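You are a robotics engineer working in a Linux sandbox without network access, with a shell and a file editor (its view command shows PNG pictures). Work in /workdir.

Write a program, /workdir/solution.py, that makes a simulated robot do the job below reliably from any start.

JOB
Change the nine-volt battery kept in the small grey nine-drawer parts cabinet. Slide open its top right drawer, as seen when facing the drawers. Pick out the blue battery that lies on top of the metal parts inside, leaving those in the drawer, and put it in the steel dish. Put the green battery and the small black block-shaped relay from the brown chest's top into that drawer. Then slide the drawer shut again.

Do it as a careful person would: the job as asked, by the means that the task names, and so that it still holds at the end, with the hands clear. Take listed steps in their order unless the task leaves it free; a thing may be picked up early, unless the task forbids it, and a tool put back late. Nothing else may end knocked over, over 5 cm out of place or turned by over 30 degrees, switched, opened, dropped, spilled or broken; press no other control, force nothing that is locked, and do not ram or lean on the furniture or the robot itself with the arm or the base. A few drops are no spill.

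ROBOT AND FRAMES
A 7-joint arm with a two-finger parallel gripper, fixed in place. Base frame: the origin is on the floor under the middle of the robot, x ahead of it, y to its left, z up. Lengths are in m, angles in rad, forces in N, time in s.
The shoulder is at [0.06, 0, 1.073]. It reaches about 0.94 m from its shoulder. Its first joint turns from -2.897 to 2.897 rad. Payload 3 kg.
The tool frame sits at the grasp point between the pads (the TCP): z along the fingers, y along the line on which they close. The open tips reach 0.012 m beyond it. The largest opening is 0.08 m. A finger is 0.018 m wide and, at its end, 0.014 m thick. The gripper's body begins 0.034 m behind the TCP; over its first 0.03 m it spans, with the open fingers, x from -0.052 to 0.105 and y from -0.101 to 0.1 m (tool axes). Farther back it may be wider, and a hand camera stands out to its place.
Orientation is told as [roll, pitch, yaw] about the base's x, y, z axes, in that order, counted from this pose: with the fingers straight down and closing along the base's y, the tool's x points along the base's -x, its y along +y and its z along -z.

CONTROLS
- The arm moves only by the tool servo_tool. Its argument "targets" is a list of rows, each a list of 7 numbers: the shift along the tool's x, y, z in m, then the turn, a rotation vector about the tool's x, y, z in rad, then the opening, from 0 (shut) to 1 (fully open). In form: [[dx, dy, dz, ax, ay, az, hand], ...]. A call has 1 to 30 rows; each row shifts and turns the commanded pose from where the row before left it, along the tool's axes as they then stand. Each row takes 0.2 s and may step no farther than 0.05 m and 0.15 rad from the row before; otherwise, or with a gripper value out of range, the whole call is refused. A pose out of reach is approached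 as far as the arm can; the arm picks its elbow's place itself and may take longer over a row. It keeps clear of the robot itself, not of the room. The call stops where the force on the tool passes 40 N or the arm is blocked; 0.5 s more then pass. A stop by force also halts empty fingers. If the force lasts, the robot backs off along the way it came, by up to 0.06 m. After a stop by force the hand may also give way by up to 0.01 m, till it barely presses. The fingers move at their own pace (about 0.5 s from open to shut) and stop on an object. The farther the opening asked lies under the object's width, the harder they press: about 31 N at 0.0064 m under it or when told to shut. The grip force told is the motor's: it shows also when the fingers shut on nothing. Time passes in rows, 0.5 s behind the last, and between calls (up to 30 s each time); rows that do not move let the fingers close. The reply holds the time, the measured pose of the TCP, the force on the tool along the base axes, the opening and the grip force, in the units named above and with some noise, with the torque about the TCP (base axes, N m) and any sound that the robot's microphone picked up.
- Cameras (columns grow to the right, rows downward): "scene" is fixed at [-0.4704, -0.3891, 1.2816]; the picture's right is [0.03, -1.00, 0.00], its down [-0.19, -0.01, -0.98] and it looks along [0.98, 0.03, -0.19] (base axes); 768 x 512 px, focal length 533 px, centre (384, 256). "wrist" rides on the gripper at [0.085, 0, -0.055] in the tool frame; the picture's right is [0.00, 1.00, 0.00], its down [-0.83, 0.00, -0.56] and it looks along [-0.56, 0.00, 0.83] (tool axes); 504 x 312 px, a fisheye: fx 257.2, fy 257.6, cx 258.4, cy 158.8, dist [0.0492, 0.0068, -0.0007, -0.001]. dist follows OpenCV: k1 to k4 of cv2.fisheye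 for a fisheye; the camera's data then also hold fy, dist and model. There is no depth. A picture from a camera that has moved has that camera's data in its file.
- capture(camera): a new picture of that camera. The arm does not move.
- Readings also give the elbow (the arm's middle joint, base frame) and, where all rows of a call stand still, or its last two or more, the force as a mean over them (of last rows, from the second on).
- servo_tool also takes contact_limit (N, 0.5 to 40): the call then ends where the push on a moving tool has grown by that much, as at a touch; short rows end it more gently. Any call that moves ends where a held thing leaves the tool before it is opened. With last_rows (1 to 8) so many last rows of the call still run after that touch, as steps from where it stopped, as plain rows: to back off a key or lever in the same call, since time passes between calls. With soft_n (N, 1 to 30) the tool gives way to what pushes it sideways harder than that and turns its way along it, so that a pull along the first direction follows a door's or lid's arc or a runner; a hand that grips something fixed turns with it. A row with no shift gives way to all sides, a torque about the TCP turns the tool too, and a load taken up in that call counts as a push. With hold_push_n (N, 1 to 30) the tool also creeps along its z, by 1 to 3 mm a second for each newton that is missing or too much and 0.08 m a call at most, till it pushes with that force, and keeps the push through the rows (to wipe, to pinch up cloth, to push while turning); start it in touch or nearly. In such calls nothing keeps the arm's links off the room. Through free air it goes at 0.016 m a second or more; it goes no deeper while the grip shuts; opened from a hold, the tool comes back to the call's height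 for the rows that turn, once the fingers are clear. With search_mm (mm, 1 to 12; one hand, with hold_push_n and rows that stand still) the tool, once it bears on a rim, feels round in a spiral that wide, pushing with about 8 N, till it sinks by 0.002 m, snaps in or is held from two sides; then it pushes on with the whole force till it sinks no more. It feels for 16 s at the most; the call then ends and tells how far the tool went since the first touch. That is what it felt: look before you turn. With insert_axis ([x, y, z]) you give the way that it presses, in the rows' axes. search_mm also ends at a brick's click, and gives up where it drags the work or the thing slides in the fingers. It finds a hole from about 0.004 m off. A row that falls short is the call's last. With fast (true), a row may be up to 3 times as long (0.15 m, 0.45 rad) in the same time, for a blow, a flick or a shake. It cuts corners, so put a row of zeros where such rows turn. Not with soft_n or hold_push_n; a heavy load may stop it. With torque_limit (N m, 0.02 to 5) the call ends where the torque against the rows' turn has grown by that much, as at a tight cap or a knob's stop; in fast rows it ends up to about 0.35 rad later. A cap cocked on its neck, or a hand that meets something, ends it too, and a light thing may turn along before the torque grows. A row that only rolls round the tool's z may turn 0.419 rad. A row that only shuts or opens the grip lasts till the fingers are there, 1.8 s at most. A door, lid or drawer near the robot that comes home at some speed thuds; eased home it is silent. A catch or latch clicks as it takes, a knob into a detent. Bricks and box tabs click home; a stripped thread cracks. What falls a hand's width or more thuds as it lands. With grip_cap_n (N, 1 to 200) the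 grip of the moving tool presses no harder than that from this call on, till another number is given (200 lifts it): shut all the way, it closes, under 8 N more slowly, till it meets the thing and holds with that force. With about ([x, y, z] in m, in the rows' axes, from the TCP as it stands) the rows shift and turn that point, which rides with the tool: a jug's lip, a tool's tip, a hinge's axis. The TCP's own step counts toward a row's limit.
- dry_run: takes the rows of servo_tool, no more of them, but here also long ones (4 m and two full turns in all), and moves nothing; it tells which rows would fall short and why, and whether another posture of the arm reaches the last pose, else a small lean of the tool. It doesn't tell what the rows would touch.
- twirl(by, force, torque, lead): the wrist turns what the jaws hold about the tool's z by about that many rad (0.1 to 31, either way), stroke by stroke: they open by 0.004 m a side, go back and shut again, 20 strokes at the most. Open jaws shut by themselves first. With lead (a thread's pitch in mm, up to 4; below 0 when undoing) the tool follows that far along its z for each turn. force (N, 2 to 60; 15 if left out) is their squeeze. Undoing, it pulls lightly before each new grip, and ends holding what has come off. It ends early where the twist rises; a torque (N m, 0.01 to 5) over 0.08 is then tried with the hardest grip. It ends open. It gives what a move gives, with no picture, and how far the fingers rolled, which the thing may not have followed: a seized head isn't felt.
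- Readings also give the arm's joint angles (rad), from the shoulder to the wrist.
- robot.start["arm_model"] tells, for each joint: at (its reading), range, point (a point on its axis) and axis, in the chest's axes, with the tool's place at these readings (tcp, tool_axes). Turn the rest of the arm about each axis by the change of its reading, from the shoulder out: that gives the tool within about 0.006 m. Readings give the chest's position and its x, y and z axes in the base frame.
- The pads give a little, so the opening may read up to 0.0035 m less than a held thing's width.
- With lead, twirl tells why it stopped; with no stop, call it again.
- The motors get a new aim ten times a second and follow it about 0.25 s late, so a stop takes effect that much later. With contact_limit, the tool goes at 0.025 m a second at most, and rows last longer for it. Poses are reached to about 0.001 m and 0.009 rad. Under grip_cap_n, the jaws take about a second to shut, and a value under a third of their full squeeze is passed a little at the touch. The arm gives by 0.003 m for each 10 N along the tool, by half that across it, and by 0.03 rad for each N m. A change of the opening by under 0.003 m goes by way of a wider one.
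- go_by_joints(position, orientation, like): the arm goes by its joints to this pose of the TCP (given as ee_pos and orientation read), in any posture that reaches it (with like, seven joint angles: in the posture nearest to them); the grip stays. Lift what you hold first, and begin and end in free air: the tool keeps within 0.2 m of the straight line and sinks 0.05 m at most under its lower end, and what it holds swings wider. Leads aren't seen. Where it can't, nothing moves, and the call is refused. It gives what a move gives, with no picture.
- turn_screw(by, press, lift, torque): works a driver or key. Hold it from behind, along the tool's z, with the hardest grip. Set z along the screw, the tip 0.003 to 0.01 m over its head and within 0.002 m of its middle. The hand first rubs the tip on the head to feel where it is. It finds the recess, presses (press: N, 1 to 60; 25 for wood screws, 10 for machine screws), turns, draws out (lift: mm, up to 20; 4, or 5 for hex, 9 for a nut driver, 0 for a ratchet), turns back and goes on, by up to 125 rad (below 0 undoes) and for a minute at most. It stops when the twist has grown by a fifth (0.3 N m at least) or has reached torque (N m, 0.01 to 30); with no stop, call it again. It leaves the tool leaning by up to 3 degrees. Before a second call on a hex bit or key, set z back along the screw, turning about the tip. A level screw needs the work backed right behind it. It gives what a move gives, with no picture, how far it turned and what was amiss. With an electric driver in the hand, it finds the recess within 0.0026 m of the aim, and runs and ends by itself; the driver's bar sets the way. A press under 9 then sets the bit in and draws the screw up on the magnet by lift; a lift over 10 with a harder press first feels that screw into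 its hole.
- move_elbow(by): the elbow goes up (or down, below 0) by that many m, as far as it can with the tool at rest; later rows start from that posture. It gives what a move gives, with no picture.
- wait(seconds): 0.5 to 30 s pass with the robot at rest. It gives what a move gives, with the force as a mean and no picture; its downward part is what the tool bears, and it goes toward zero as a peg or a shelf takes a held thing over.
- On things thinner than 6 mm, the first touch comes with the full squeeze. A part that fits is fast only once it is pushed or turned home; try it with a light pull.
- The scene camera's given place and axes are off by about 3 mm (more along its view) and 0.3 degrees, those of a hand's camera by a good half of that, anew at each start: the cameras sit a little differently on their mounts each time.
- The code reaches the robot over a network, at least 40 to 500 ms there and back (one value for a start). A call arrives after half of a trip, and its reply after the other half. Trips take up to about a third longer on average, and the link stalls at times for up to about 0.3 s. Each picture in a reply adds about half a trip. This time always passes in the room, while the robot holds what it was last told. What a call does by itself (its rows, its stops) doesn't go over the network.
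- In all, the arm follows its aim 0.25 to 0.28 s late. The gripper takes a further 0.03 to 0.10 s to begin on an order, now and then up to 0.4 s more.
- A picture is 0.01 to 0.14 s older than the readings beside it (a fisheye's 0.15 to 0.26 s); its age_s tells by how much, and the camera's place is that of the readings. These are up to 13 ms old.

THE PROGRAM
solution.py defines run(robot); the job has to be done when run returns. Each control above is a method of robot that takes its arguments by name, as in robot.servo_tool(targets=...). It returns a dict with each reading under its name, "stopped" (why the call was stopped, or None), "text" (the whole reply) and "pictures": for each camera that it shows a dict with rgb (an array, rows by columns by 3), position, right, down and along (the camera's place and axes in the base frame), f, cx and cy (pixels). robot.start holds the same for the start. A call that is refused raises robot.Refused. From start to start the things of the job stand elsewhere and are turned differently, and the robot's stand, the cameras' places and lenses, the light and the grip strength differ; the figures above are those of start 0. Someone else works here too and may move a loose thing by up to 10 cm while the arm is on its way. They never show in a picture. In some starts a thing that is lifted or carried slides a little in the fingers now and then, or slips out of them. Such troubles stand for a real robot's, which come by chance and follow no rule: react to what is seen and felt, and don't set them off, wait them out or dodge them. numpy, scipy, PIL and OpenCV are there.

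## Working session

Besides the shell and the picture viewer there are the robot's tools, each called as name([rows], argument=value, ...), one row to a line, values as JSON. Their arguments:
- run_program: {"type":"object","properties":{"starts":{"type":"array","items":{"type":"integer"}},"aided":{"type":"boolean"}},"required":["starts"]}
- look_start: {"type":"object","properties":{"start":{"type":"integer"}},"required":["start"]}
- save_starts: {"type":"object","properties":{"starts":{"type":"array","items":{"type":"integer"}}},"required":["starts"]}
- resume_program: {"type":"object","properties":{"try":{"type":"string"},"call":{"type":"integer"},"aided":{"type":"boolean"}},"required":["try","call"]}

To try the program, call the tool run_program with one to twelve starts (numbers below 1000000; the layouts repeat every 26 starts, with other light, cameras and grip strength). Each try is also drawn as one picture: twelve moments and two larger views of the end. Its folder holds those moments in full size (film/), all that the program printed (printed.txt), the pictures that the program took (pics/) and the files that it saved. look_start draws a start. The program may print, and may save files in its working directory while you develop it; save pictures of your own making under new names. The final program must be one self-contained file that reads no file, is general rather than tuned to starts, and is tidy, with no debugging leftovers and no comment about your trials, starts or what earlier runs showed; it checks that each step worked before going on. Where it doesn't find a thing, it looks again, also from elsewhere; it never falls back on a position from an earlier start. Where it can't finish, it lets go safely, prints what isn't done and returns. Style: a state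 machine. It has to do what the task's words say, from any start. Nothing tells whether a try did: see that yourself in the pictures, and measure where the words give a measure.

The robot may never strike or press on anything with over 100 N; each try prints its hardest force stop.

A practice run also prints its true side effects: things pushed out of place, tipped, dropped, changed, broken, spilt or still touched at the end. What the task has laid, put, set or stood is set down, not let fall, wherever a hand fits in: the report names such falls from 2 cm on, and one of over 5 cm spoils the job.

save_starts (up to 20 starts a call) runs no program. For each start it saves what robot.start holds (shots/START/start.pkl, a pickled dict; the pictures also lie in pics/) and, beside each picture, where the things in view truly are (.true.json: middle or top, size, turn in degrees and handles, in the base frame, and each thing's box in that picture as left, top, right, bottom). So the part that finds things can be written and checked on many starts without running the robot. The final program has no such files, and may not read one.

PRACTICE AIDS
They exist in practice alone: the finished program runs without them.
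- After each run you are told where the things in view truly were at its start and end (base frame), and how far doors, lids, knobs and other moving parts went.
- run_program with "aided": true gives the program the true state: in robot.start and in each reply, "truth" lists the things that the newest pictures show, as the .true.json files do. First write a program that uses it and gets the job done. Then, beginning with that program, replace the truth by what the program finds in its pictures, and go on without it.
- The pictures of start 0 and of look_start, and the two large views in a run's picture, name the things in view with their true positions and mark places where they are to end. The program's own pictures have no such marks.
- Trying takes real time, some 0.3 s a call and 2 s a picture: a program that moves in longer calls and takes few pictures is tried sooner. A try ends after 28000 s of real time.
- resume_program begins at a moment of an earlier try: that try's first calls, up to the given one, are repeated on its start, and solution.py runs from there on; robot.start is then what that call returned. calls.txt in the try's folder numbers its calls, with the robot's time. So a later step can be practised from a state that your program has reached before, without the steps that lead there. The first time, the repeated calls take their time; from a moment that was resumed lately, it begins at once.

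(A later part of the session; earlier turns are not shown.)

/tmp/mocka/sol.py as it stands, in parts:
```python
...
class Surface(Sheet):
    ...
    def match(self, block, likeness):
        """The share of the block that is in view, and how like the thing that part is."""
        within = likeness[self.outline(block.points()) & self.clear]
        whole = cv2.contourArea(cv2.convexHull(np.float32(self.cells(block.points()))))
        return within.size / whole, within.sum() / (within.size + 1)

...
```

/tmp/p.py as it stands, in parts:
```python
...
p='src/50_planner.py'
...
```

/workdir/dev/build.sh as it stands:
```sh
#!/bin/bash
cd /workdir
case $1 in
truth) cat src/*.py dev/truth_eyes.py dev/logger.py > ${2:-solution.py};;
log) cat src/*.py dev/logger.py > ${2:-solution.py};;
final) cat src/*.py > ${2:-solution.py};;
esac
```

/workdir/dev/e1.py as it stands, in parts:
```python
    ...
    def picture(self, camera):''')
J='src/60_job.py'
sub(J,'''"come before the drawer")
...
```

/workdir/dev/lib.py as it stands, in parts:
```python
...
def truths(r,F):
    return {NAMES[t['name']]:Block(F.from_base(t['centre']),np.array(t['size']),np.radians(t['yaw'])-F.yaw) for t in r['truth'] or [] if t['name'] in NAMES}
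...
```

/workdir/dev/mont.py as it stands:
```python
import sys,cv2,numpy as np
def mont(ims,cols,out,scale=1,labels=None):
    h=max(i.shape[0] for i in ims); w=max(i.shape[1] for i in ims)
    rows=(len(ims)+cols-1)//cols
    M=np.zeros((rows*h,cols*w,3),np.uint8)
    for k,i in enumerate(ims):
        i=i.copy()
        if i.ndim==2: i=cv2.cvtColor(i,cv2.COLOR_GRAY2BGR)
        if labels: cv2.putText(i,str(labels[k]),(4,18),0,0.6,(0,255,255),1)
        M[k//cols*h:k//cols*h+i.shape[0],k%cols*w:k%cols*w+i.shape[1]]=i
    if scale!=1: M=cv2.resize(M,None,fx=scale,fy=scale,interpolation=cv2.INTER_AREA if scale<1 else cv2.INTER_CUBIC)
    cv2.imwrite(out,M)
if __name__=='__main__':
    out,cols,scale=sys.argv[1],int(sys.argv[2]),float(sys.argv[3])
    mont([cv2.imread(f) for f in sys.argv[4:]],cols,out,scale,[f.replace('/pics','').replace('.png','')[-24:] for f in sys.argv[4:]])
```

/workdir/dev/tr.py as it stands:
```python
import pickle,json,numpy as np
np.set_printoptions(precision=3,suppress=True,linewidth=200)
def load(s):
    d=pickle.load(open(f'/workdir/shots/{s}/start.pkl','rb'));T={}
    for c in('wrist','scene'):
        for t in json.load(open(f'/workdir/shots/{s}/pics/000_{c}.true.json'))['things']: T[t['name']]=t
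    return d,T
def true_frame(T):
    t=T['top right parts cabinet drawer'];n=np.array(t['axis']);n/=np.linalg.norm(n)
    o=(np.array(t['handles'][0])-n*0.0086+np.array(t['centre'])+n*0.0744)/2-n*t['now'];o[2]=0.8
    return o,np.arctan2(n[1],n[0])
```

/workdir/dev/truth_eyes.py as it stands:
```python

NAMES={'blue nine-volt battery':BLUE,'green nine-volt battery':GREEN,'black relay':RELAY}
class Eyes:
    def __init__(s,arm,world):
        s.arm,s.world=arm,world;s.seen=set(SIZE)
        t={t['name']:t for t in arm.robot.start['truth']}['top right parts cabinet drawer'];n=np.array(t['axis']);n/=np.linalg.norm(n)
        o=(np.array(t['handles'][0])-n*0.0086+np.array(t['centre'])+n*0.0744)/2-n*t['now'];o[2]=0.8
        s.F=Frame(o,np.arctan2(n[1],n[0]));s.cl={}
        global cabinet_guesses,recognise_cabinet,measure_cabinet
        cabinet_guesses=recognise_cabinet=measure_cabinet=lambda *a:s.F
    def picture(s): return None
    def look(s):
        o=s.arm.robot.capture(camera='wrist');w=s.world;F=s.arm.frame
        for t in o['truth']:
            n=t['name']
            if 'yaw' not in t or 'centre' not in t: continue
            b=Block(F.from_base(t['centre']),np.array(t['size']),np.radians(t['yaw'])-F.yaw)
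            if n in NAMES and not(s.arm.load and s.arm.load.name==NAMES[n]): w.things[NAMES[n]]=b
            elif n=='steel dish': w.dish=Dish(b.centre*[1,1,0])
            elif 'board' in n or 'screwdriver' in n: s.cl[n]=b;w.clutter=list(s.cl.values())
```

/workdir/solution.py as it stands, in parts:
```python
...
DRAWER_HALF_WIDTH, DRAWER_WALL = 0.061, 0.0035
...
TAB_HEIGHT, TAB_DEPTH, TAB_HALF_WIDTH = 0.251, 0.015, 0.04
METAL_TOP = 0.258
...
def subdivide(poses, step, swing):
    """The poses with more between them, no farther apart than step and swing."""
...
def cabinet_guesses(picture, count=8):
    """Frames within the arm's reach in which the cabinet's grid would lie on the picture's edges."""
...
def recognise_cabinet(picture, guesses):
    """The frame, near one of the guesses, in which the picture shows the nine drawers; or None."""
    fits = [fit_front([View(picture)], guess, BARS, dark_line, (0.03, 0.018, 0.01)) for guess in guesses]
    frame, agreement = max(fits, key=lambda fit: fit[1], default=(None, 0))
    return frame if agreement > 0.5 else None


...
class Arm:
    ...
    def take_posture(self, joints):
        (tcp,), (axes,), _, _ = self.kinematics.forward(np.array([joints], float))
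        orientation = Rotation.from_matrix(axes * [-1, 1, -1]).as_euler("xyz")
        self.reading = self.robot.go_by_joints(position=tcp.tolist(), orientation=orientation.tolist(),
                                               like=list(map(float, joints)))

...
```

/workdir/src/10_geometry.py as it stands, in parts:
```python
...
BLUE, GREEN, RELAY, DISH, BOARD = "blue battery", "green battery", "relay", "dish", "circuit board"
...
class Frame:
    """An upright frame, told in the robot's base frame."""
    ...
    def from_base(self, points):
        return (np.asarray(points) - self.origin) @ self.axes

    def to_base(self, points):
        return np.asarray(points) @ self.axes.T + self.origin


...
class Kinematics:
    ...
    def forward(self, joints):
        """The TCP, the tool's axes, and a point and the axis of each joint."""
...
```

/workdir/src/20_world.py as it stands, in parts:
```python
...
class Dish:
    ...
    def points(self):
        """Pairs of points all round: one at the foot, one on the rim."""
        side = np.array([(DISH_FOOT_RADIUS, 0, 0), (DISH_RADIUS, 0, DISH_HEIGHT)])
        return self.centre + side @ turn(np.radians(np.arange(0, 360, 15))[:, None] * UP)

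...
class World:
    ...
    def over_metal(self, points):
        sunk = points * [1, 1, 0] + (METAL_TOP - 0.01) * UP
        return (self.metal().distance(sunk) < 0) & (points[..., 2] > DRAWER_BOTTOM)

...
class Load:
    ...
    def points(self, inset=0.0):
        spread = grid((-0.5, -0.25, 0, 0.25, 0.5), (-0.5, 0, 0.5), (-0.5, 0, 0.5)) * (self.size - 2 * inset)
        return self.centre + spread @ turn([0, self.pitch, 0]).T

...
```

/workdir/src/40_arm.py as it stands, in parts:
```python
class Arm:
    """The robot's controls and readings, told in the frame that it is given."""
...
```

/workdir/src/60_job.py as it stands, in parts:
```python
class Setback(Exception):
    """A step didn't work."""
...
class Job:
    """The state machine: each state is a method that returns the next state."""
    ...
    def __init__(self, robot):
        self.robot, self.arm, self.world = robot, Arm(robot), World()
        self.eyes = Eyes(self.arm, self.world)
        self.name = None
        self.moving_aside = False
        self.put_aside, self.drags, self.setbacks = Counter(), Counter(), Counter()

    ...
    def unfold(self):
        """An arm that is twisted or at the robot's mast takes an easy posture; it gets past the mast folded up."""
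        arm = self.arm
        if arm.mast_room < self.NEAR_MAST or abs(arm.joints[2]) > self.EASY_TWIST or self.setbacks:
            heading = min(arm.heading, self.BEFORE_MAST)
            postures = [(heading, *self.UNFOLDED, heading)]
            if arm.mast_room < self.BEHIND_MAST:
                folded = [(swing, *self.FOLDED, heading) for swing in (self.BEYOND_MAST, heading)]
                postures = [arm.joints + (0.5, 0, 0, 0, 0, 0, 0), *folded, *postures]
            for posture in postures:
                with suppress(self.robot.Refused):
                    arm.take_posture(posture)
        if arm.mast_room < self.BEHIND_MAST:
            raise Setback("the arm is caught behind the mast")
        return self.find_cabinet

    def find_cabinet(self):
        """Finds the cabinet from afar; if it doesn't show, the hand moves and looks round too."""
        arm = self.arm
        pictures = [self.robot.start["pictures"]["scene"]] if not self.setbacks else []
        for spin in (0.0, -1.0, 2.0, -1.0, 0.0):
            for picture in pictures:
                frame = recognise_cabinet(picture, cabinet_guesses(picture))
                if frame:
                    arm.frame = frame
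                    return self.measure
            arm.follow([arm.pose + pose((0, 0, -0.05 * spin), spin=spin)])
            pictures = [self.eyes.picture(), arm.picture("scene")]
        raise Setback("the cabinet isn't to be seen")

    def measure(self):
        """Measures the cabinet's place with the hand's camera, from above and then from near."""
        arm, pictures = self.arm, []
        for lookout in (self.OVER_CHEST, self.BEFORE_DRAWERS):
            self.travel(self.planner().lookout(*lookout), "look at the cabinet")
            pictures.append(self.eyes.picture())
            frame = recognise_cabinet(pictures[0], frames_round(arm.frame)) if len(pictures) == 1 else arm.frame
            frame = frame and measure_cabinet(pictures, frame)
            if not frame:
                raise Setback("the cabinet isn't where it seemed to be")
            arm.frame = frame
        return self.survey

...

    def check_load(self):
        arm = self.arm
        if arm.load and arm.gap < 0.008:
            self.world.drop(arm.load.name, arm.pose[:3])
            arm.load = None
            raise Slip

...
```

View /workdir/dev/m1.png

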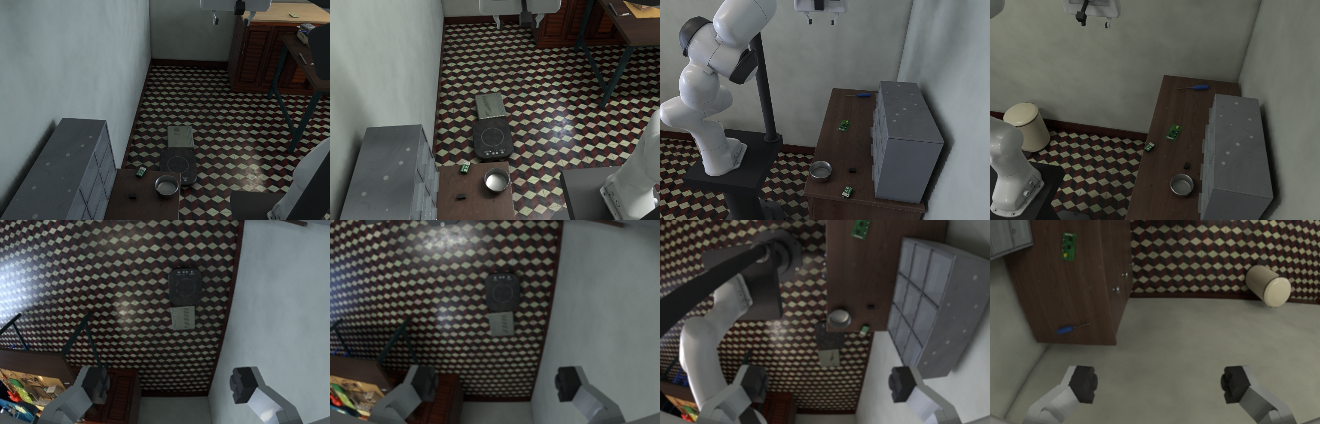

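```bash
cd /workdir && cat > dev/head.py <<'EOF'
from lib import *
import json
np.set_printoptions(precision=3,suppress=True,linewidth=170)
class R: pass
D=[]
for s in sorted(int(x) for x in os.listdir('/workdir/shots')):
    r=R(); r.start=pickle.load(open(f'/workdir/shots/{s}/start.pkl','rb'))
    arm=Arm(r); F=Frame(*true_frame(load(s%26)[1])); c=F.to_base((0,-.13,0))
    D.append((arm.heading,np.arctan2(c[1],c[0]-.06),np.hypot(c[1],c[0]-.06)))
D=np.array(D); d=D[:,1]-D[:,0]
print(np.percentile(d,[0,5,25,50,75,95,100]), np.percentile(d*np.sign(D[:,0]),[0,5,25,50,75,95,100]), D.min(0), D.max(0))
print(arm.kinematics.forward(np.array([(0,*Job.UNFOLDED,0.)]))[:2])
F=Frame(*true_frame(load(2049%26)[1]))
for f in sorted(glob.glob('/workdir/runs/041_start2049/pics/*wrist.json'))[10:26]:
    j=json.load(open(f)); print(f[-14:-11],F.from_base(j['position']),end='; ')
EOF
python3 dev/head.py; python3 - <<EOF
t=0;o=[]
for l in open('runs/041_start2049/calls.txt'):
    n,tt,_,k=l.split()[:4];o.append(f"{n}{k[0]}{float(tt)-t:.1f}");t=float(tt)
print(' '.join(o[60:112]))
EOF
grep -n "def drop_risk" -A14 src/20_world.py
```

```text
[-0.85  -0.68  -0.346  0.078  0.545  0.831  0.944] [-0.942 -0.788 -0.443 -0.028  0.447  0.795  0.944] [-2.218 -1.413  0.564] [2.283 1.698 0.792]
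(array([[ 0.482, -0.   ,  1.338]]), array([[[-1.   ,  0.   ,  0.002],
        [ 0.   ,  1.   ,  0.   ],
        [-0.002,  0.   , -1.   ]]]))
037 [ 0.263 -0.157  0.115]; 045 [ 0.263 -0.156  0.114]; 062 [0.17  0.002 0.391]; 065 [0.167 0.004 0.372]; 074 [ 0.166 -0.231  0.11 ]; 082 [ 0.166 -0.231  0.11 ]; 084 [ 0.251 -0.157  0.129]; 093 [ 0.121 -0.003  0.387]; 100 [ 0.122 -0.005  0.386]; 102 [0.169 0.003 0.392]; 105 [0.26  0.013 0.097]; 114 [0.247 0.009 0.353]; 117 [0.307 0.084 0.184]; 119 [ 0.305 -0.036  0.214]; 121 [ 0.184 -0.177  0.227]; 123 [0.172 0.002 0.391]; 61s4.4 62s1.1 63s2.2 64c0.1 65s1.9 66c0.1 67s1.4 68s4.4 69s2.0 70s1.1 71s1.6 72s5.2 73c0.2 74s1.4 75s4.0 76s3.4 77s1.3 78s2.0 79c0.1 80s1.5 81c0.0 82s4.3 83c0.1 84s1.3 85s4.6 86s1.6 87s1.0 88s1.6 89s4.6 90s0.8 91c0.1 92s2.4 93c0.1 94s1.9 95c0.1 96s3.1 97c0.2 98s3.7 99c0.0 100s4.1 101c0.2 102s2.0 103c0.1 104s2.1 105c0.1 106s2.1 107c0.1 108s2.1 109c0.1 110s5.0 111c0.1 112m1.2
101:    def drop_risk(self, points):
102-        """How bad it would be if a thing slipped out of the fingers at these points."""
103-        (_, front), (_, right) = CHEST_TOP
104-        x, y, z = points.T
105-        under = points * [1, 1, 0]
106-        risk = 1 + 8 * np.exp(-np.minimum(front - x, right - y) / 0.05) + 2 * np.exp(-np.maximum(x, 0) / 0.05)
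107-        for other in filter(None, [*self.clutter, self.things.get(BOARD), self.dish]):
108-            risk += 2 * np.exp(-(np.linalg.norm(under - other.centre, axis=1) / 0.08) ** 2)
109-        return np.where(self.over_metal(points), z - METAL_TOP, z * risk).clip(0)
110-
111-
112-@dataclass
113-class Load:
114-    """A held thing's box in the tool's axes, and whether the hold is good for a long carry."""
115-    name: str
```

```bash
cd /workdir && cat > dev/slips.py <<'EOF'
from lib import *
import json,re
np.set_printoptions(precision=3,suppress=True,linewidth=170)
F=Frame(*true_frame(load(2049%26)[1]))
j=json.load(open('/workdir/runs/041_start2049/pics/114_wrist.json'))
al,dn=np.array(j['along']),np.array(j['down']); x=-0.83*dn-0.56*al; z=-0.56*dn+0.83*al
print('2049 tcp',F.from_base(np.array(j['position'])-0.085*x+0.055*z),'z',z@F.axes)
for d in sorted(glob.glob('/workdir/runs/*')):
    if not os.path.exists(d+'/log.txt'): continue
    L=open(d+'/log.txt').read().split('\n'); idx=[i for i,l in enumerate(L) if l.startswith('== find_slipped')]
    if not idx or not os.path.exists(d+'/rec.pkl'): continue
    try: R=pickle.load(open(d+'/rec.pkl','rb'))
    except Exception: continue
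    s=int(d.split('start')[1].split('_')[0]);F=Frame(*true_frame(load(s%26)[1]))
    for i in idx:
        name=[n for n in (BLUE,GREEN,RELAY) if n in L[i]][0]
        m=re.match(r'\s*(\d+) t.*?\[([^\]]*)\]',L[i-1])
        if not m: continue
        n=int(m[1]);p=np.array(m[2].split(),float)
        t=next((truths(r,F)[name].centre for r in R if r['n']>n and name in truths(r,F)),None)
        if p[2]>0.12: print(d[-12:],name[:5],p,'->',None if t is None else ((t-p)[:2],round(t[2],2)))
EOF
python3 dev/slips.py 2>&1 | sed 's/array//; s/np.float64//' | head -40
```

```text
2049 tcp [0.149 0.008 0.331] z [-0.346  0.002 -0.94 ]
s/008_start1 relay [ 0.21  -0.004  0.125] -> (([-0.034,  0.008]), (0.01))
/008_start17 blue  [ 0.145 -0.18   0.33 ] -> (([-0.037,  0.076]), (0.01))
/010_start36 blue  [ 0.149 -0.19   0.204] -> (([ 0.007, -0.001]), (0.01))
/010_start41 green [0.085 0.001 0.333] -> (([ 0.062, -0.261]), (0.01))
/012_start61 green [ 0.153 -0.192  0.332] -> (([-0.004,  0.003]), (0.01))
/012_start61 green [ 0.045 -0.033  0.329] -> (([ 0.015, -0.056]), (0.01))
018_start123 relay [0.21  0.    0.309] -> (([-0.,  0.]), (0.01))
018_start123 relay [0.209 0.003 0.28 ] -> (([-0.003,  0.006]), (0.01))
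018_start200 relay [ 0.212 -0.     0.212] -> (([-0.01 , -0.001]), (0.01))
```

```bash
cd /workdir && python3 - <<'EOF'
p='src/20_world.py'; s=open(p).read()
s=s.replace('''        """How bad it would be if a thing slipped out of the fingers at these points."""''','''        """How bad a fall from these points would be; the drawer's front would glance a thing off the chest."""''')
s=s.replace('''        return np.where(self.over_metal(points), z - METAL_TOP, z * risk).clip(0)''','''        over_drawer = (z > TAB_HEIGHT) & (np.abs(y) < DRAWER_HALF_WIDTH + 0.015)
        risk += 20 * over_drawer * np.exp(-((x - self.drawer - TAB_DEPTH) / 0.025) ** 2)
        return np.where(self.over_metal(points), z - METAL_TOP, z * risk).clip(0)''')
open(p,'w').write(s)
p='src/60_job.py'; s=open(p).read()
old=s[s.index("    def find_cabinet(self):"):s.index("    def measure(self):")]
s=s.replace(old,'''    def find_cabinet(self):
        """Finds the cabinet from afar."""
        for picture in self.pictures_round():
            frame = recognise_cabinet(picture, cabinet_guesses(picture))
            if frame:
                self.arm.frame = frame
                return self.measure
        raise Setback("the cabinet isn't to be seen")

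''')
s=s.replace('''    def check_load(self):''','''    def pictures_round(self):
        """The fixed camera's picture, then those of the hand's camera as the arm swings to either side."""
        if not self.setbacks:
            yield self.robot.start["pictures"]["scene"]
        for swing in (0, 0.5, 1.0, -0.5, -1.0):
            direction = self.first_heading + swing + (0, 0.17, -0.17)[self.setbacks[None] % 3]
            heading = min(direction, self.BEFORE_MAST)
            with suppress(self.robot.Refused):
                self.arm.take_posture((heading, *self.UNFOLDED, heading - direction))
            yield self.eyes.picture()
        yield self.arm.picture("scene")

    def check_load(self):''')
s=s.replace(''' > self.EASY_TWIST or self.setbacks:
            heading = min(arm.heading, self.BEFORE_MAST)
''',''' > self.EASY_TWIST:
''').replace('''folded up."""
        arm = self.arm
''','''folded up."""
        arm, heading = self.arm, self.first_heading
''')
s=s.replace('''        self.name = None
''','''        self.first_heading = np.clip(self.arm.heading, -self.BEFORE_MAST, self.BEFORE_MAST)
        self.name = None
''',1)
open(p,'w').write(s)
EOF
grep -n "def over_metal" -A4 src/20_world.py; grep -n "def picture" -A12 src/36_eyes.py
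cat > dev/sweep.py <<'EOF'


def run(robot):
    import pickle
    job=Job(robot); job.unfold(); job.setbacks[None]=3; out=[]
    for p in job.pictures_round(): out.append((p,job.arm.joints,job.arm.reading['stopped']))
    pickle.dump(out,open('sweep.pkl','wb'))
EOF
cat > dev/sweeptest.py <<'EOF'
from lib import *
for f in sorted(glob.glob('/workdir/runs/%s*/sweep.pkl'%sys.argv[1])):
    s=int(f.split('start')[1].split('/')[0]);F=Frame(*true_frame(load(s%26)[1]));o=[]
    for p,q,st in pickle.load(open(f,'rb'))[:5]:
        fr=recognise_cabinet(p,cabinet_guesses(p))
        o.append('%.1f%s:'%(q[0]-q[6],'!' if st else '')+('-' if not fr else '%.0fmm'%(1e3*np.linalg.norm(F.from_base(fr.to_base((0,-.13,0)))-(0,-.13,0)))))
    print(s,*o)
EOF
cat src/*.py dev/sweep.py > solution.py
```

```text
51:    def over_metal(self, points):
52-        sunk = points * [1, 1, 0] + (METAL_TOP - 0.01) * UP
53-        return (self.metal().distance(sunk) < 0) & (points[..., 2] > DRAWER_BOTTOM)
54-
55-    def drawer_block(self):
30:    def picture(self):
31-        """A picture from the hand, with the camera's place put right."""
32-        arm = self.arm
33-        picture, axes = arm.picture("wrist"), arm.frame.axes @ tool_axes(arm.pose)
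34-        if arm.gap > FULL_GAP - 0.005:
35-            self.mounting = mounting_error(picture, arm.frame.to_base(arm.pose[:3]), axes, arm.gap)
36-        return {**picture, "position": picture["position"] + axes @ self.mounting}
37-
38-    def look(self):
39-        world, view, self.seen = self.world, View(self.picture(), self.arm.frame), set()
40-        front, side = world.drawer, DRAWER_HALF_WIDTH
41-        hand = (HandScreen(self.arm), 0.003)
42-        if front > 0.06 and view.eye[2] > DRAWER_RIM:
```

run_program(starts=[1358,2027,400,404,407,411], aided=true)

```text
start 1358: the program ran to its end; ended at 11 s after 11 calls; force stops 0; side effects: none; picture: runs/042_start1358/film.png
truly, at the start (base frame, m): top right parts cabinet drawer middle [0.099, 0.785, 1.032], slid to 0.0 (shut 0.0, open 0.125); steel dish middle [0.1, 0.491, 0.82], turned 28.0 degrees; green nine-volt battery middle [0.172, 0.605, 0.808], turned -20.0 degrees; top right parts cabinet drawer inside top [0.099, 0.786, 1.006], turned 0.0 degrees; black relay middle [0.058, 0.62, 0.808], turned 92.0 degrees
truly, at the end (base frame, m): top right parts cabinet drawer middle [0.099, 0.785, 1.032], slid to 0.0 (shut 0.0, open 0.125); steel dish middle [0.1, 0.491, 0.82], turned 28.0 degrees; green nine-volt battery middle [0.172, 0.605, 0.808], turned -20.0 degrees; black relay middle [0.058, 0.62, 0.808], turned 92.0 degrees
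truly, parts that move: top right parts cabinet drawer slides from 0 (shut) to 125 (open) mm: 0 at the start, 0 to 0 on the way, 0 at the end

start 2027: the program ran to its end; ended at 13 s after 11 calls; force stops 0; side effects: none; picture: runs/042_start2027/film.png
truly, at the start (base frame, m): top right parts cabinet drawer middle [0.051, -0.835, 1.032], slid to 0.0 (shut 0.0, open 0.125); steel dish middle [0.121, -0.678, 0.82], turned -39.0 degrees; green nine-volt battery middle [0.295, -0.514, 0.808], turned -28.0 degrees; black relay middle [0.228, -0.689, 0.808], turned 165.0 degrees
truly, at the end (base frame, m): top right parts cabinet drawer middle [0.051, -0.835, 1.032], slid to 0.0 (shut 0.0, open 0.125); steel dish middle [0.121, -0.678, 0.82], turned -39.0 degrees; green nine-volt battery middle [0.295, -0.514, 0.808], turned -28.0 degrees; black relay middle [0.228, -0.689, 0.808], turned 165.0 degrees
truly, parts that move: top right parts cabinet drawer slides from 0 (shut) to 125 (open) mm: 0 at the start, 0 to 0 on the way, 0 at the end

start 400: the program ran to its end; ended at 13 s after 11 calls; force stops 0; side effects: none; picture: runs/042_start400/film.png
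truly, at the start (base frame, m): top right parts cabinet drawer middle [0.484, 0.626, 1.032], slid to 0.0 (shut 0.0, open 0.125); steel dish middle [0.22, 0.692, 0.82], turned 49.0 degrees; green nine-volt battery middle [0.223, 0.522, 0.808], turned -2.0 degrees; black relay middle [0.335, 0.371, 0.808], turned -87.0 degrees; aluminium power unit middle [0.484, 0.626, 1.047], turned -45.0 degrees; top middle parts cabinet drawer middle [0.392, 0.718, 1.032], slid to 0.0 (shut 0.0, open 0.125); finned heat sink middle [0.484, 0.626, 1.021], turned -135.0 degrees
truly, at the end (base frame, m): top right parts cabinet drawer middle [0.484, 0.626, 1.032], slid to 0.0 (shut 0.0, open 0.125); blue nine-volt battery middle [0.471, 0.613, 1.067], turned -135.0 degrees; steel dish middle [0.22, 0.692, 0.82], turned 49.0 degrees; green nine-volt battery middle [0.223, 0.522, 0.808], turned -2.0 degrees; black relay middle [0.335, 0.371, 0.808], turned -87.0 degrees
truly, parts that move: top right parts cabinet drawer slides from 0 (shut) to 125 (open) mm: 0 at the start, 0 to 0 on the way, 0 at the end; top middle parts cabinet drawer slides from 0 (shut) to 125 (open) mm: 0 at the start, 0 to 0 on the way, 0 at the end

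start 404: the program ran to its end; ended at 12 s after 11 calls; force stops 0; side effects: none; picture: runs/042_start404/film.png
truly, at the start (base frame, m): top right parts cabinet drawer middle [0.835, 0.051, 1.032], slid to 0.0 (shut 0.0, open 0.125); blue nine-volt battery middle [0.816, 0.05, 1.067], turned 180.0 degrees; steel dish middle [0.571, 0.23, 0.82], turned 53.0 degrees; green nine-volt battery middle [0.511, 0.057, 0.808], turned -9.0 degrees; black relay middle [0.574, 0.092, 0.808], turned 167.0 degrees
truly, at the end (base frame, m): top right parts cabinet drawer middle [0.835, 0.051, 1.032], slid to 0.0 (shut 0.0, open 0.125); blue nine-volt battery middle [0.816, 0.05, 1.067], turned 180.0 degrees; steel dish middle [0.571, 0.23, 0.82], turned 53.0 degrees; green nine-volt battery middle [0.511, 0.057, 0.808], turned -9.0 degrees; black relay middle [0.574, 0.092, 0.808], turned 167.0 degrees
truly, parts that move: top right parts cabinet drawer slides from 0 (shut) to 125 (open) mm: 0 at the start, 0 to 0 on the way, 0 at the end

start 407: the program ran to its end; ended at 12 s after 11 calls; force stops 0; side effects: none; picture: runs/042_start407/film.png
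truly, at the start (base frame, m): top right parts cabinet drawer middle [0.342, 0.555, 1.032], slid to 0.0004 (shut 0.0, open 0.125); blue nine-volt battery middle [0.34, 0.552, 1.067], turned -135.0 degrees; steel dish middle [0.047, 0.418, 0.82], turned -67.0 degrees; green nine-volt battery middle [0.222, 0.468, 0.808], turned -1.0 degrees; top right parts cabinet drawer inside top [0.343, 0.556, 1.006], turned -45.0 degrees; black relay middle [0.179, 0.317, 0.808], turned -56.0 degrees; aluminium power unit middle [0.349, 0.561, 1.047], turned -45.0 degrees; finned heat sink middle [0.354, 0.566, 1.021], turned -135.0 degrees; top middle parts cabinet drawer middle [0.251, 0.647, 1.032], slid to 0.0 (shut 0.0, open 0.125); middle right parts cabinet drawer middle [0.343, 0.556, 0.935], slid to 0.0 (shut 0.0, open 0.125); top left parts cabinet drawer middle [0.16, 0.738, 1.032], slid to 0.0 (shut 0.0, open 0.125); blue electrolytic capacitor middle [0.161, 0.74, 1.019], turned -105.0 degrees; middle middle parts cabinet drawer middle [0.251, 0.647, 0.935], slid to 0.0 (shut 0.0, open 0.125); green ring choke middle [0.252, 0.648, 0.915], turned -115.0 degrees
truly, at the end (base frame, m): top right parts cabinet drawer middle [0.342, 0.555, 1.032], slid to 0.0004 (shut 0.0, open 0.125); blue nine-volt battery middle [0.34, 0.552, 1.067], turned -135.0 degrees; steel dish middle [0.047, 0.418, 0.82], turned -67.0 degrees; green nine-volt battery middle [0.222, 0.468, 0.808], turned -1.0 degrees; top right parts cabinet drawer inside top [0.343, 0.556, 1.006], turned -45.0 degrees; black relay middle [0.179, 0.317, 0.808], turned -56.0 degrees
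truly, parts that move: top right parts cabinet drawer slides from 0 (shut) to 125 (open) mm: 0.4 at the start, 0.4 to 0.4 on the way, 0.4 at the end; top middle parts cabinet drawer slides from 0 (shut) to 125 (open) mm: 0 at the start, 0 to 0 on the way, 0 at the end; middle right parts cabinet drawer slides from 0 (shut) to 125 (open) mm: 0 at the start, 0 to 0 on the way, 0 at the end; top left parts cabinet drawer slides from 0 (shut) to 125 (open) mm: 0 at the start, 0 to 0 on the way, 0 at the end; middle middle parts cabinet drawer slides from 0 (shut) to 125 (open) mm: 0 at the start, 0 to 0 on the way, 0 at the end

start 411: the program ran to its end; ended at 12 s after 11 calls; force stops 0; side effects: none; picture: runs/042_start411/film.png
truly, at the start (base frame, m): top right parts cabinet drawer middle [0.885, -0.1, 1.032], slid to 0.0 (shut 0.0, open 0.125); blue nine-volt battery middle [0.866, -0.1, 1.067], turned 180.0 degrees; steel dish middle [0.764, 0.135, 0.82], turned 71.0 degrees; green nine-volt battery middle [0.747, -0.012, 0.808], turned -176.0 degrees; black relay middle [0.67, -0.126, 0.808], turned 179.0 degrees
truly, at the end (base frame, m): top right parts cabinet drawer middle [0.885, -0.1, 1.032], slid to 0.0 (shut 0.0, open 0.125); blue nine-volt battery middle [0.866, -0.1, 1.067], turned 180.0 degrees; steel dish middle [0.764, 0.135, 0.82], turned 71.0 degrees; green nine-volt battery middle [0.747, -0.012, 0.808], turned -176.0 degrees; black relay middle [0.67, -0.126, 0.808], turned 179.0 degrees
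truly, parts that move: top right parts cabinet drawer slides from 0 (shut) to 125 (open) mm: 0 at the start, 0 to 0 on the way, 0 at the end
```

```bash
cd /workdir && dev/build.sh final && md5sum solution.py && python3 dev/sweeptest.py 04
```

```text
868fa667b83f883dfce33180cbb5f096  solution.py
1358 0.9:- 1.4:3mm 1.9:3mm 0.4:- -0.1:-
2027 -0.6:5mm -0.2:- 0.3:- -1.2:6mm -1.7:5mm
400 1.2:4mm 1.7:5mm 2.2:5mm 0.7:3mm 0.2:-
404 0.4:4mm 1.0:5mm 1.4:- -0.0:4mm -0.6:-
407 1.2:6mm 1.7:6mm 2.2:- 0.7:- 0.2:-
411 0.5:2mm 1.0:- 1.5:- -0.0:3mm -0.5:7mm
```

```bash
cd /workdir && tail -22 dev/mock.py | cut -c1-220
```

```text
                if contact_limit and p[2]<p0[2]-.001 and c[2]-t['size'][2]/2<fl: stop='touch';dz=fl-c[2]+t['size'][2]/2;p=p+dz*UP;t['centre']+=dz*UP
            q,ok=s.K.solve(p[None],R[None],s.q);s.q=q[0];s.sl=min(s.sl,s.K.slack(s.q));s.el=min(s.el,s.K.forward(q)[2][0,3,2])
            if not ok[0]: stop='short';s.notes.append('SHORT')
            g=r[6]*.08
            if g==0 and s.gap>0 and not s.held:
                s.gap=0;P=pose_of(c,A)
                if abs(c[2]-TAB_HEIGHT)<.004 and abs(tip-s.dr)<.006: s.held='tab';s.gap=.003;s.notes.append('tab%.0f/%.0f'%(np.degrees(np.arctan2(-P[3],P[4])),np.degrees(P[5])))
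                for k in NAMES:
                    t=s.T[k]
                    if np.linalg.norm(t['centre']-p)<.022:
                        s.held=k;s.rel=(t['centre']-p)@R;x=turn(np.radians(t['yaw'])*UP)[:,0]@R;s.relx=x;s.gap=t['size'][0 if abs(x[1])>.71 else 1]
                        s.notes.append('%s(l%.0f s%.0f w%.0f)'%(k[:3],np.degrees(np.linalg.norm(P[3:5])),np.degrees(P[5]),s.gap*1e3))
            elif g>0:
                if s.held and s.held[:4]=='blue': P=pose_of(c,A);s.notes.append('>(l%.0f s%.0f z%.0f)'%(np.degrees(np.linalg.norm(P[3:5])),np.degrees(P[5]),1e3*c[2]-12.5))
                s.gap=g;s.held=None
            if stop:break
        p,R,_,_=s.K.forward(s.q[None])
        return {'stopped':stop,'text':str(stop or ''),'clock':round(s.t,1),'ee_pos':p[0],'orientation':Rotation.from_matrix(R[0]*[-1,1,-1]).as_euler('xyz'),'wrist_force':[0,0,0],'finger_gap':s.gap,'joint angles':s.q}
for n in range(int(sys.argv[1]),int(sys.argv[2])):
    m=Mock(n);t=time.time();b=io.StringIO();sol._log('START',n)
    with contextlib.redirect_stdout(b): sol.run(m)
    print(n,b.getvalue().replace('\n',' ')[:200],'t%.0f cpu%.0f sl%.2f el%.2f'%(m.t,time.time()-t,m.sl,m.el),*m.notes,flush=True)
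```

```bash
cd /workdir && head -8 dev/mock.py | cut -c1-200; python3 - <<'EOF'
p='dev/mock.py'; s=open(p).read()
if 'CROSS' not in s:
    s=s.replace("for n in range(int(sys.argv[1]),int(sys.argv[2])):","""_mv=sol.Job.move
def _move(self,poses,step):  # CROSS
    if self.arm.load:
        P=subdivide([self.arm.pose,*poses],.004,1);ins=(P[:,0]<self.world.drawer+.02)&(abs(P[:,1])<.065)&(P[:,2]>.25)
        for i in np.flatnonzero(np.diff(ins)): m.notes.append('X%.0f,%.0f'%tuple(P[i,:2]*100))
    return _mv(self,poses,step)
sol.Job.move=_move
for n in range(int(sys.argv[1]),int(sys.argv[2])):""")
open(p,'w').write(s)
EOF
(timeout 560 python3 dev/mock.py 0 13 a > /tmp/ma.txt 2>&1 & timeout 560 python3 dev/mock.py 13 26 b > /tmp/mb.txt 2>&1; wait); cat /tmp/ma.txt /tmp/mb.txt | sed -E 's/(gre|blu|bla|>)\([^)]*\)//g; s/tab[^ ]*//g; s/ +/ /g' | cut -c1-140; md5sum solution.py
```

```text
"""kinematic mock of the robot for planner tests"""
import sys,os,time,io,contextlib
os.environ['OMP_NUM_THREADS']=os.environ['OPENBLAS_NUM_THREADS']='1'
from tr import *
tag=sys.argv[3] if len(sys.argv)>3 else 'a'
os.makedirs('/tmp/mock'+tag,exist_ok=True);os.system(f'/workdir/dev/build.sh truth /tmp/mock{tag}/sol.py');os.chdir('/tmp/mock'+tag);sys.path.insert(0,'.')
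import sol;from sol import *
class Mock:
0 Done. t147 cpu4 sl0.33 el1.27 X8,-6 X6,-7 X9,-7
1 Done. t140 cpu4 sl0.65 el1.21 X8,-6 X8,-7 X9,-7
2 Done. t143 cpu4 sl0.54 el1.27 X8,-6 X10,-7 X9,-7
3 Done. t140 cpu5 sl0.42 el1.28 X9,-6 X7,-7 X14,0
4 Done. t117 cpu3 sl0.44 el1.31 X8,-6 X7,-7 X11,-7
5 Done. t147 cpu4 sl0.36 el1.19 X7,-6 X6,-7 X10,-7
6 Done. t167 cpu7 sl0.55 el1.27 X8,-6 X6,-7 X9,-7
7 Done. t125 cpu5 sl0.48 el1.29 X10,-6 X6,-7 X12,-7
8 Done. t191 cpu6 sl0.16 el1.25 X7,-6 X6,-7 X9,-7
9 Done. t122 cpu3 sl0.32 el1.26 X9,-6 X9,-7 X10,-7
10 Done. t117 cpu3 sl0.49 el1.24 X9,-6 X10,-7 X14,0
11 Done. t160 cpu3 sl0.49 el1.28 X8,-6 X10,-7 X9,-7
12 Done. t142 cpu3 sl0.52 el1.11 X8,-6 X10,-7 X9,-7
13 Done. t117 cpu6 sl0.56 el1.29 X8,-6 X6,-7 X14,0
14 Done. t120 cpu3 sl0.48 el1.27 X8,-6 X5,-7 X9,-7
15 Done. t122 cpu5 sl0.40 el1.29 X10,-6 X6,-7 X10,-7
16 Done. t143 cpu4 sl0.57 el1.29 X8,-6 X14,-0 X10,-7
17 Done. t141 cpu4 sl0.12 el1.32 X7,-6 X6,-7 X14,0
18 Done. t117 cpu4 sl0.53 el1.28 X9,-6 X9,-7 X15,1
19 Done. t143 cpu4 sl0.74 el1.20 X8,-6 X7,-7 X14,1
20 Done. t118 cpu4 sl0.59 el1.27 X9,-6 X8,-7 X11,-7
21 Done. t141 cpu4 sl0.58 el1.25 X10,-6 X7,-7 X11,-7
22 Done. t140 cpu3 sl0.56 el1.28 X8,-6 X6,-7 X9,-7
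23 Done. t120 cpu3 sl0.70 el1.17 X9,-6 X8,-7 X9,-7
24 Done. t143 cpu3 sl0.38 el1.29 X8,-6 X8,-7 X9,-7
25 Done. t120 cpu5 sl0.62 el1.24 X8,-6 X6,-7 X9,-7
868fa667b83f883dfce33180cbb5f096  solution.py
```

```bash
cd /workdir && sed -i 's/risk += 20 \* over_drawer/risk += 50 * over_drawer/' src/20_world.py; (timeout 560 python3 dev/mock.py 0 13 a > /tmp/ma.txt 2>&1 & timeout 560 python3 dev/mock.py 13 26 b > /tmp/mb.txt 2>&1; wait); cat /tmp/ma.txt /tmp/mb.txt | sed -E 's/(gre|blu|bla|>)\([^)]*\)//g; s/(tab|cpu|el1)[^ ]*//g; s/ +/ /g' | cut -c1-140 | paste - -; dev/build.sh final; md5sum solution.py
```

```text
0 Done. t147 sl0.33 X8,-6 X6,-7 X9,-7	1 Done. t140 sl0.65 X8,-6 X8,-7 X9,-7
2 Done. t144 sl0.54 X8,-6 X7,-7 X9,-7	3 Done. t144 sl0.42 X8,-6 X7,-7 X11,-7
4 Done. t117 sl0.44 X8,-6 X7,-7 X11,-7	5 Done. t147 sl0.36 X7,-6 X6,-7 X10,-7
6 Done. t167 sl0.55 X8,-6 X6,-7 X9,-7	7 Done. t126 sl0.48 X10,-6 X6,-7 X11,-7
8 Done. t191 sl0.16 X7,-6 X6,-7 X9,-7	9 Done. t122 sl0.32 X9,-6 X8,-7 X10,-7
10 Done. t117 sl0.49 X9,-6 X10,-7 X14,0	11 Done. t160 sl0.49 X8,-6 X7,-7 X9,-7
12 Done. t142 sl0.52 X8,-6 X7,-7 X9,-7	13 Done. t122 sl0.56 X8,-6 X6,-7 X11,-7
14 Done. t120 sl0.48 X8,-6 X5,-7 X9,-7	15 Done. t122 sl0.40 X10,-6 X6,-7 X10,-7
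16 Done. t143 sl0.57 X8,-6 X14,-0 X10,-7	17 Done. t145 sl0.12 X7,-6 X6,-7 X11,-7
18 Done. t117 sl0.53 X9,-6 X9,-7 X15,1	19 Done. t143 sl0.74 X8,-6 X7,-7 X14,1
20 Done. t117 sl0.59 X8,-6 X8,-7 X9,-7	21 Done. t141 sl0.58 X10,-6 X7,-7 X11,-7
22 Done. t140 sl0.56 X8,-6 X6,-7 X9,-7	23 Done. t119 sl0.70 X9,-6 X8,-7 X9,-7
24 Done. t143 sl0.38 X8,-6 X8,-7 X9,-7	25 Done. t120 sl0.62 X8,-6 X6,-7 X9,-7
51fe5b0f0638cbb5128bde13a91871af  solution.py
```

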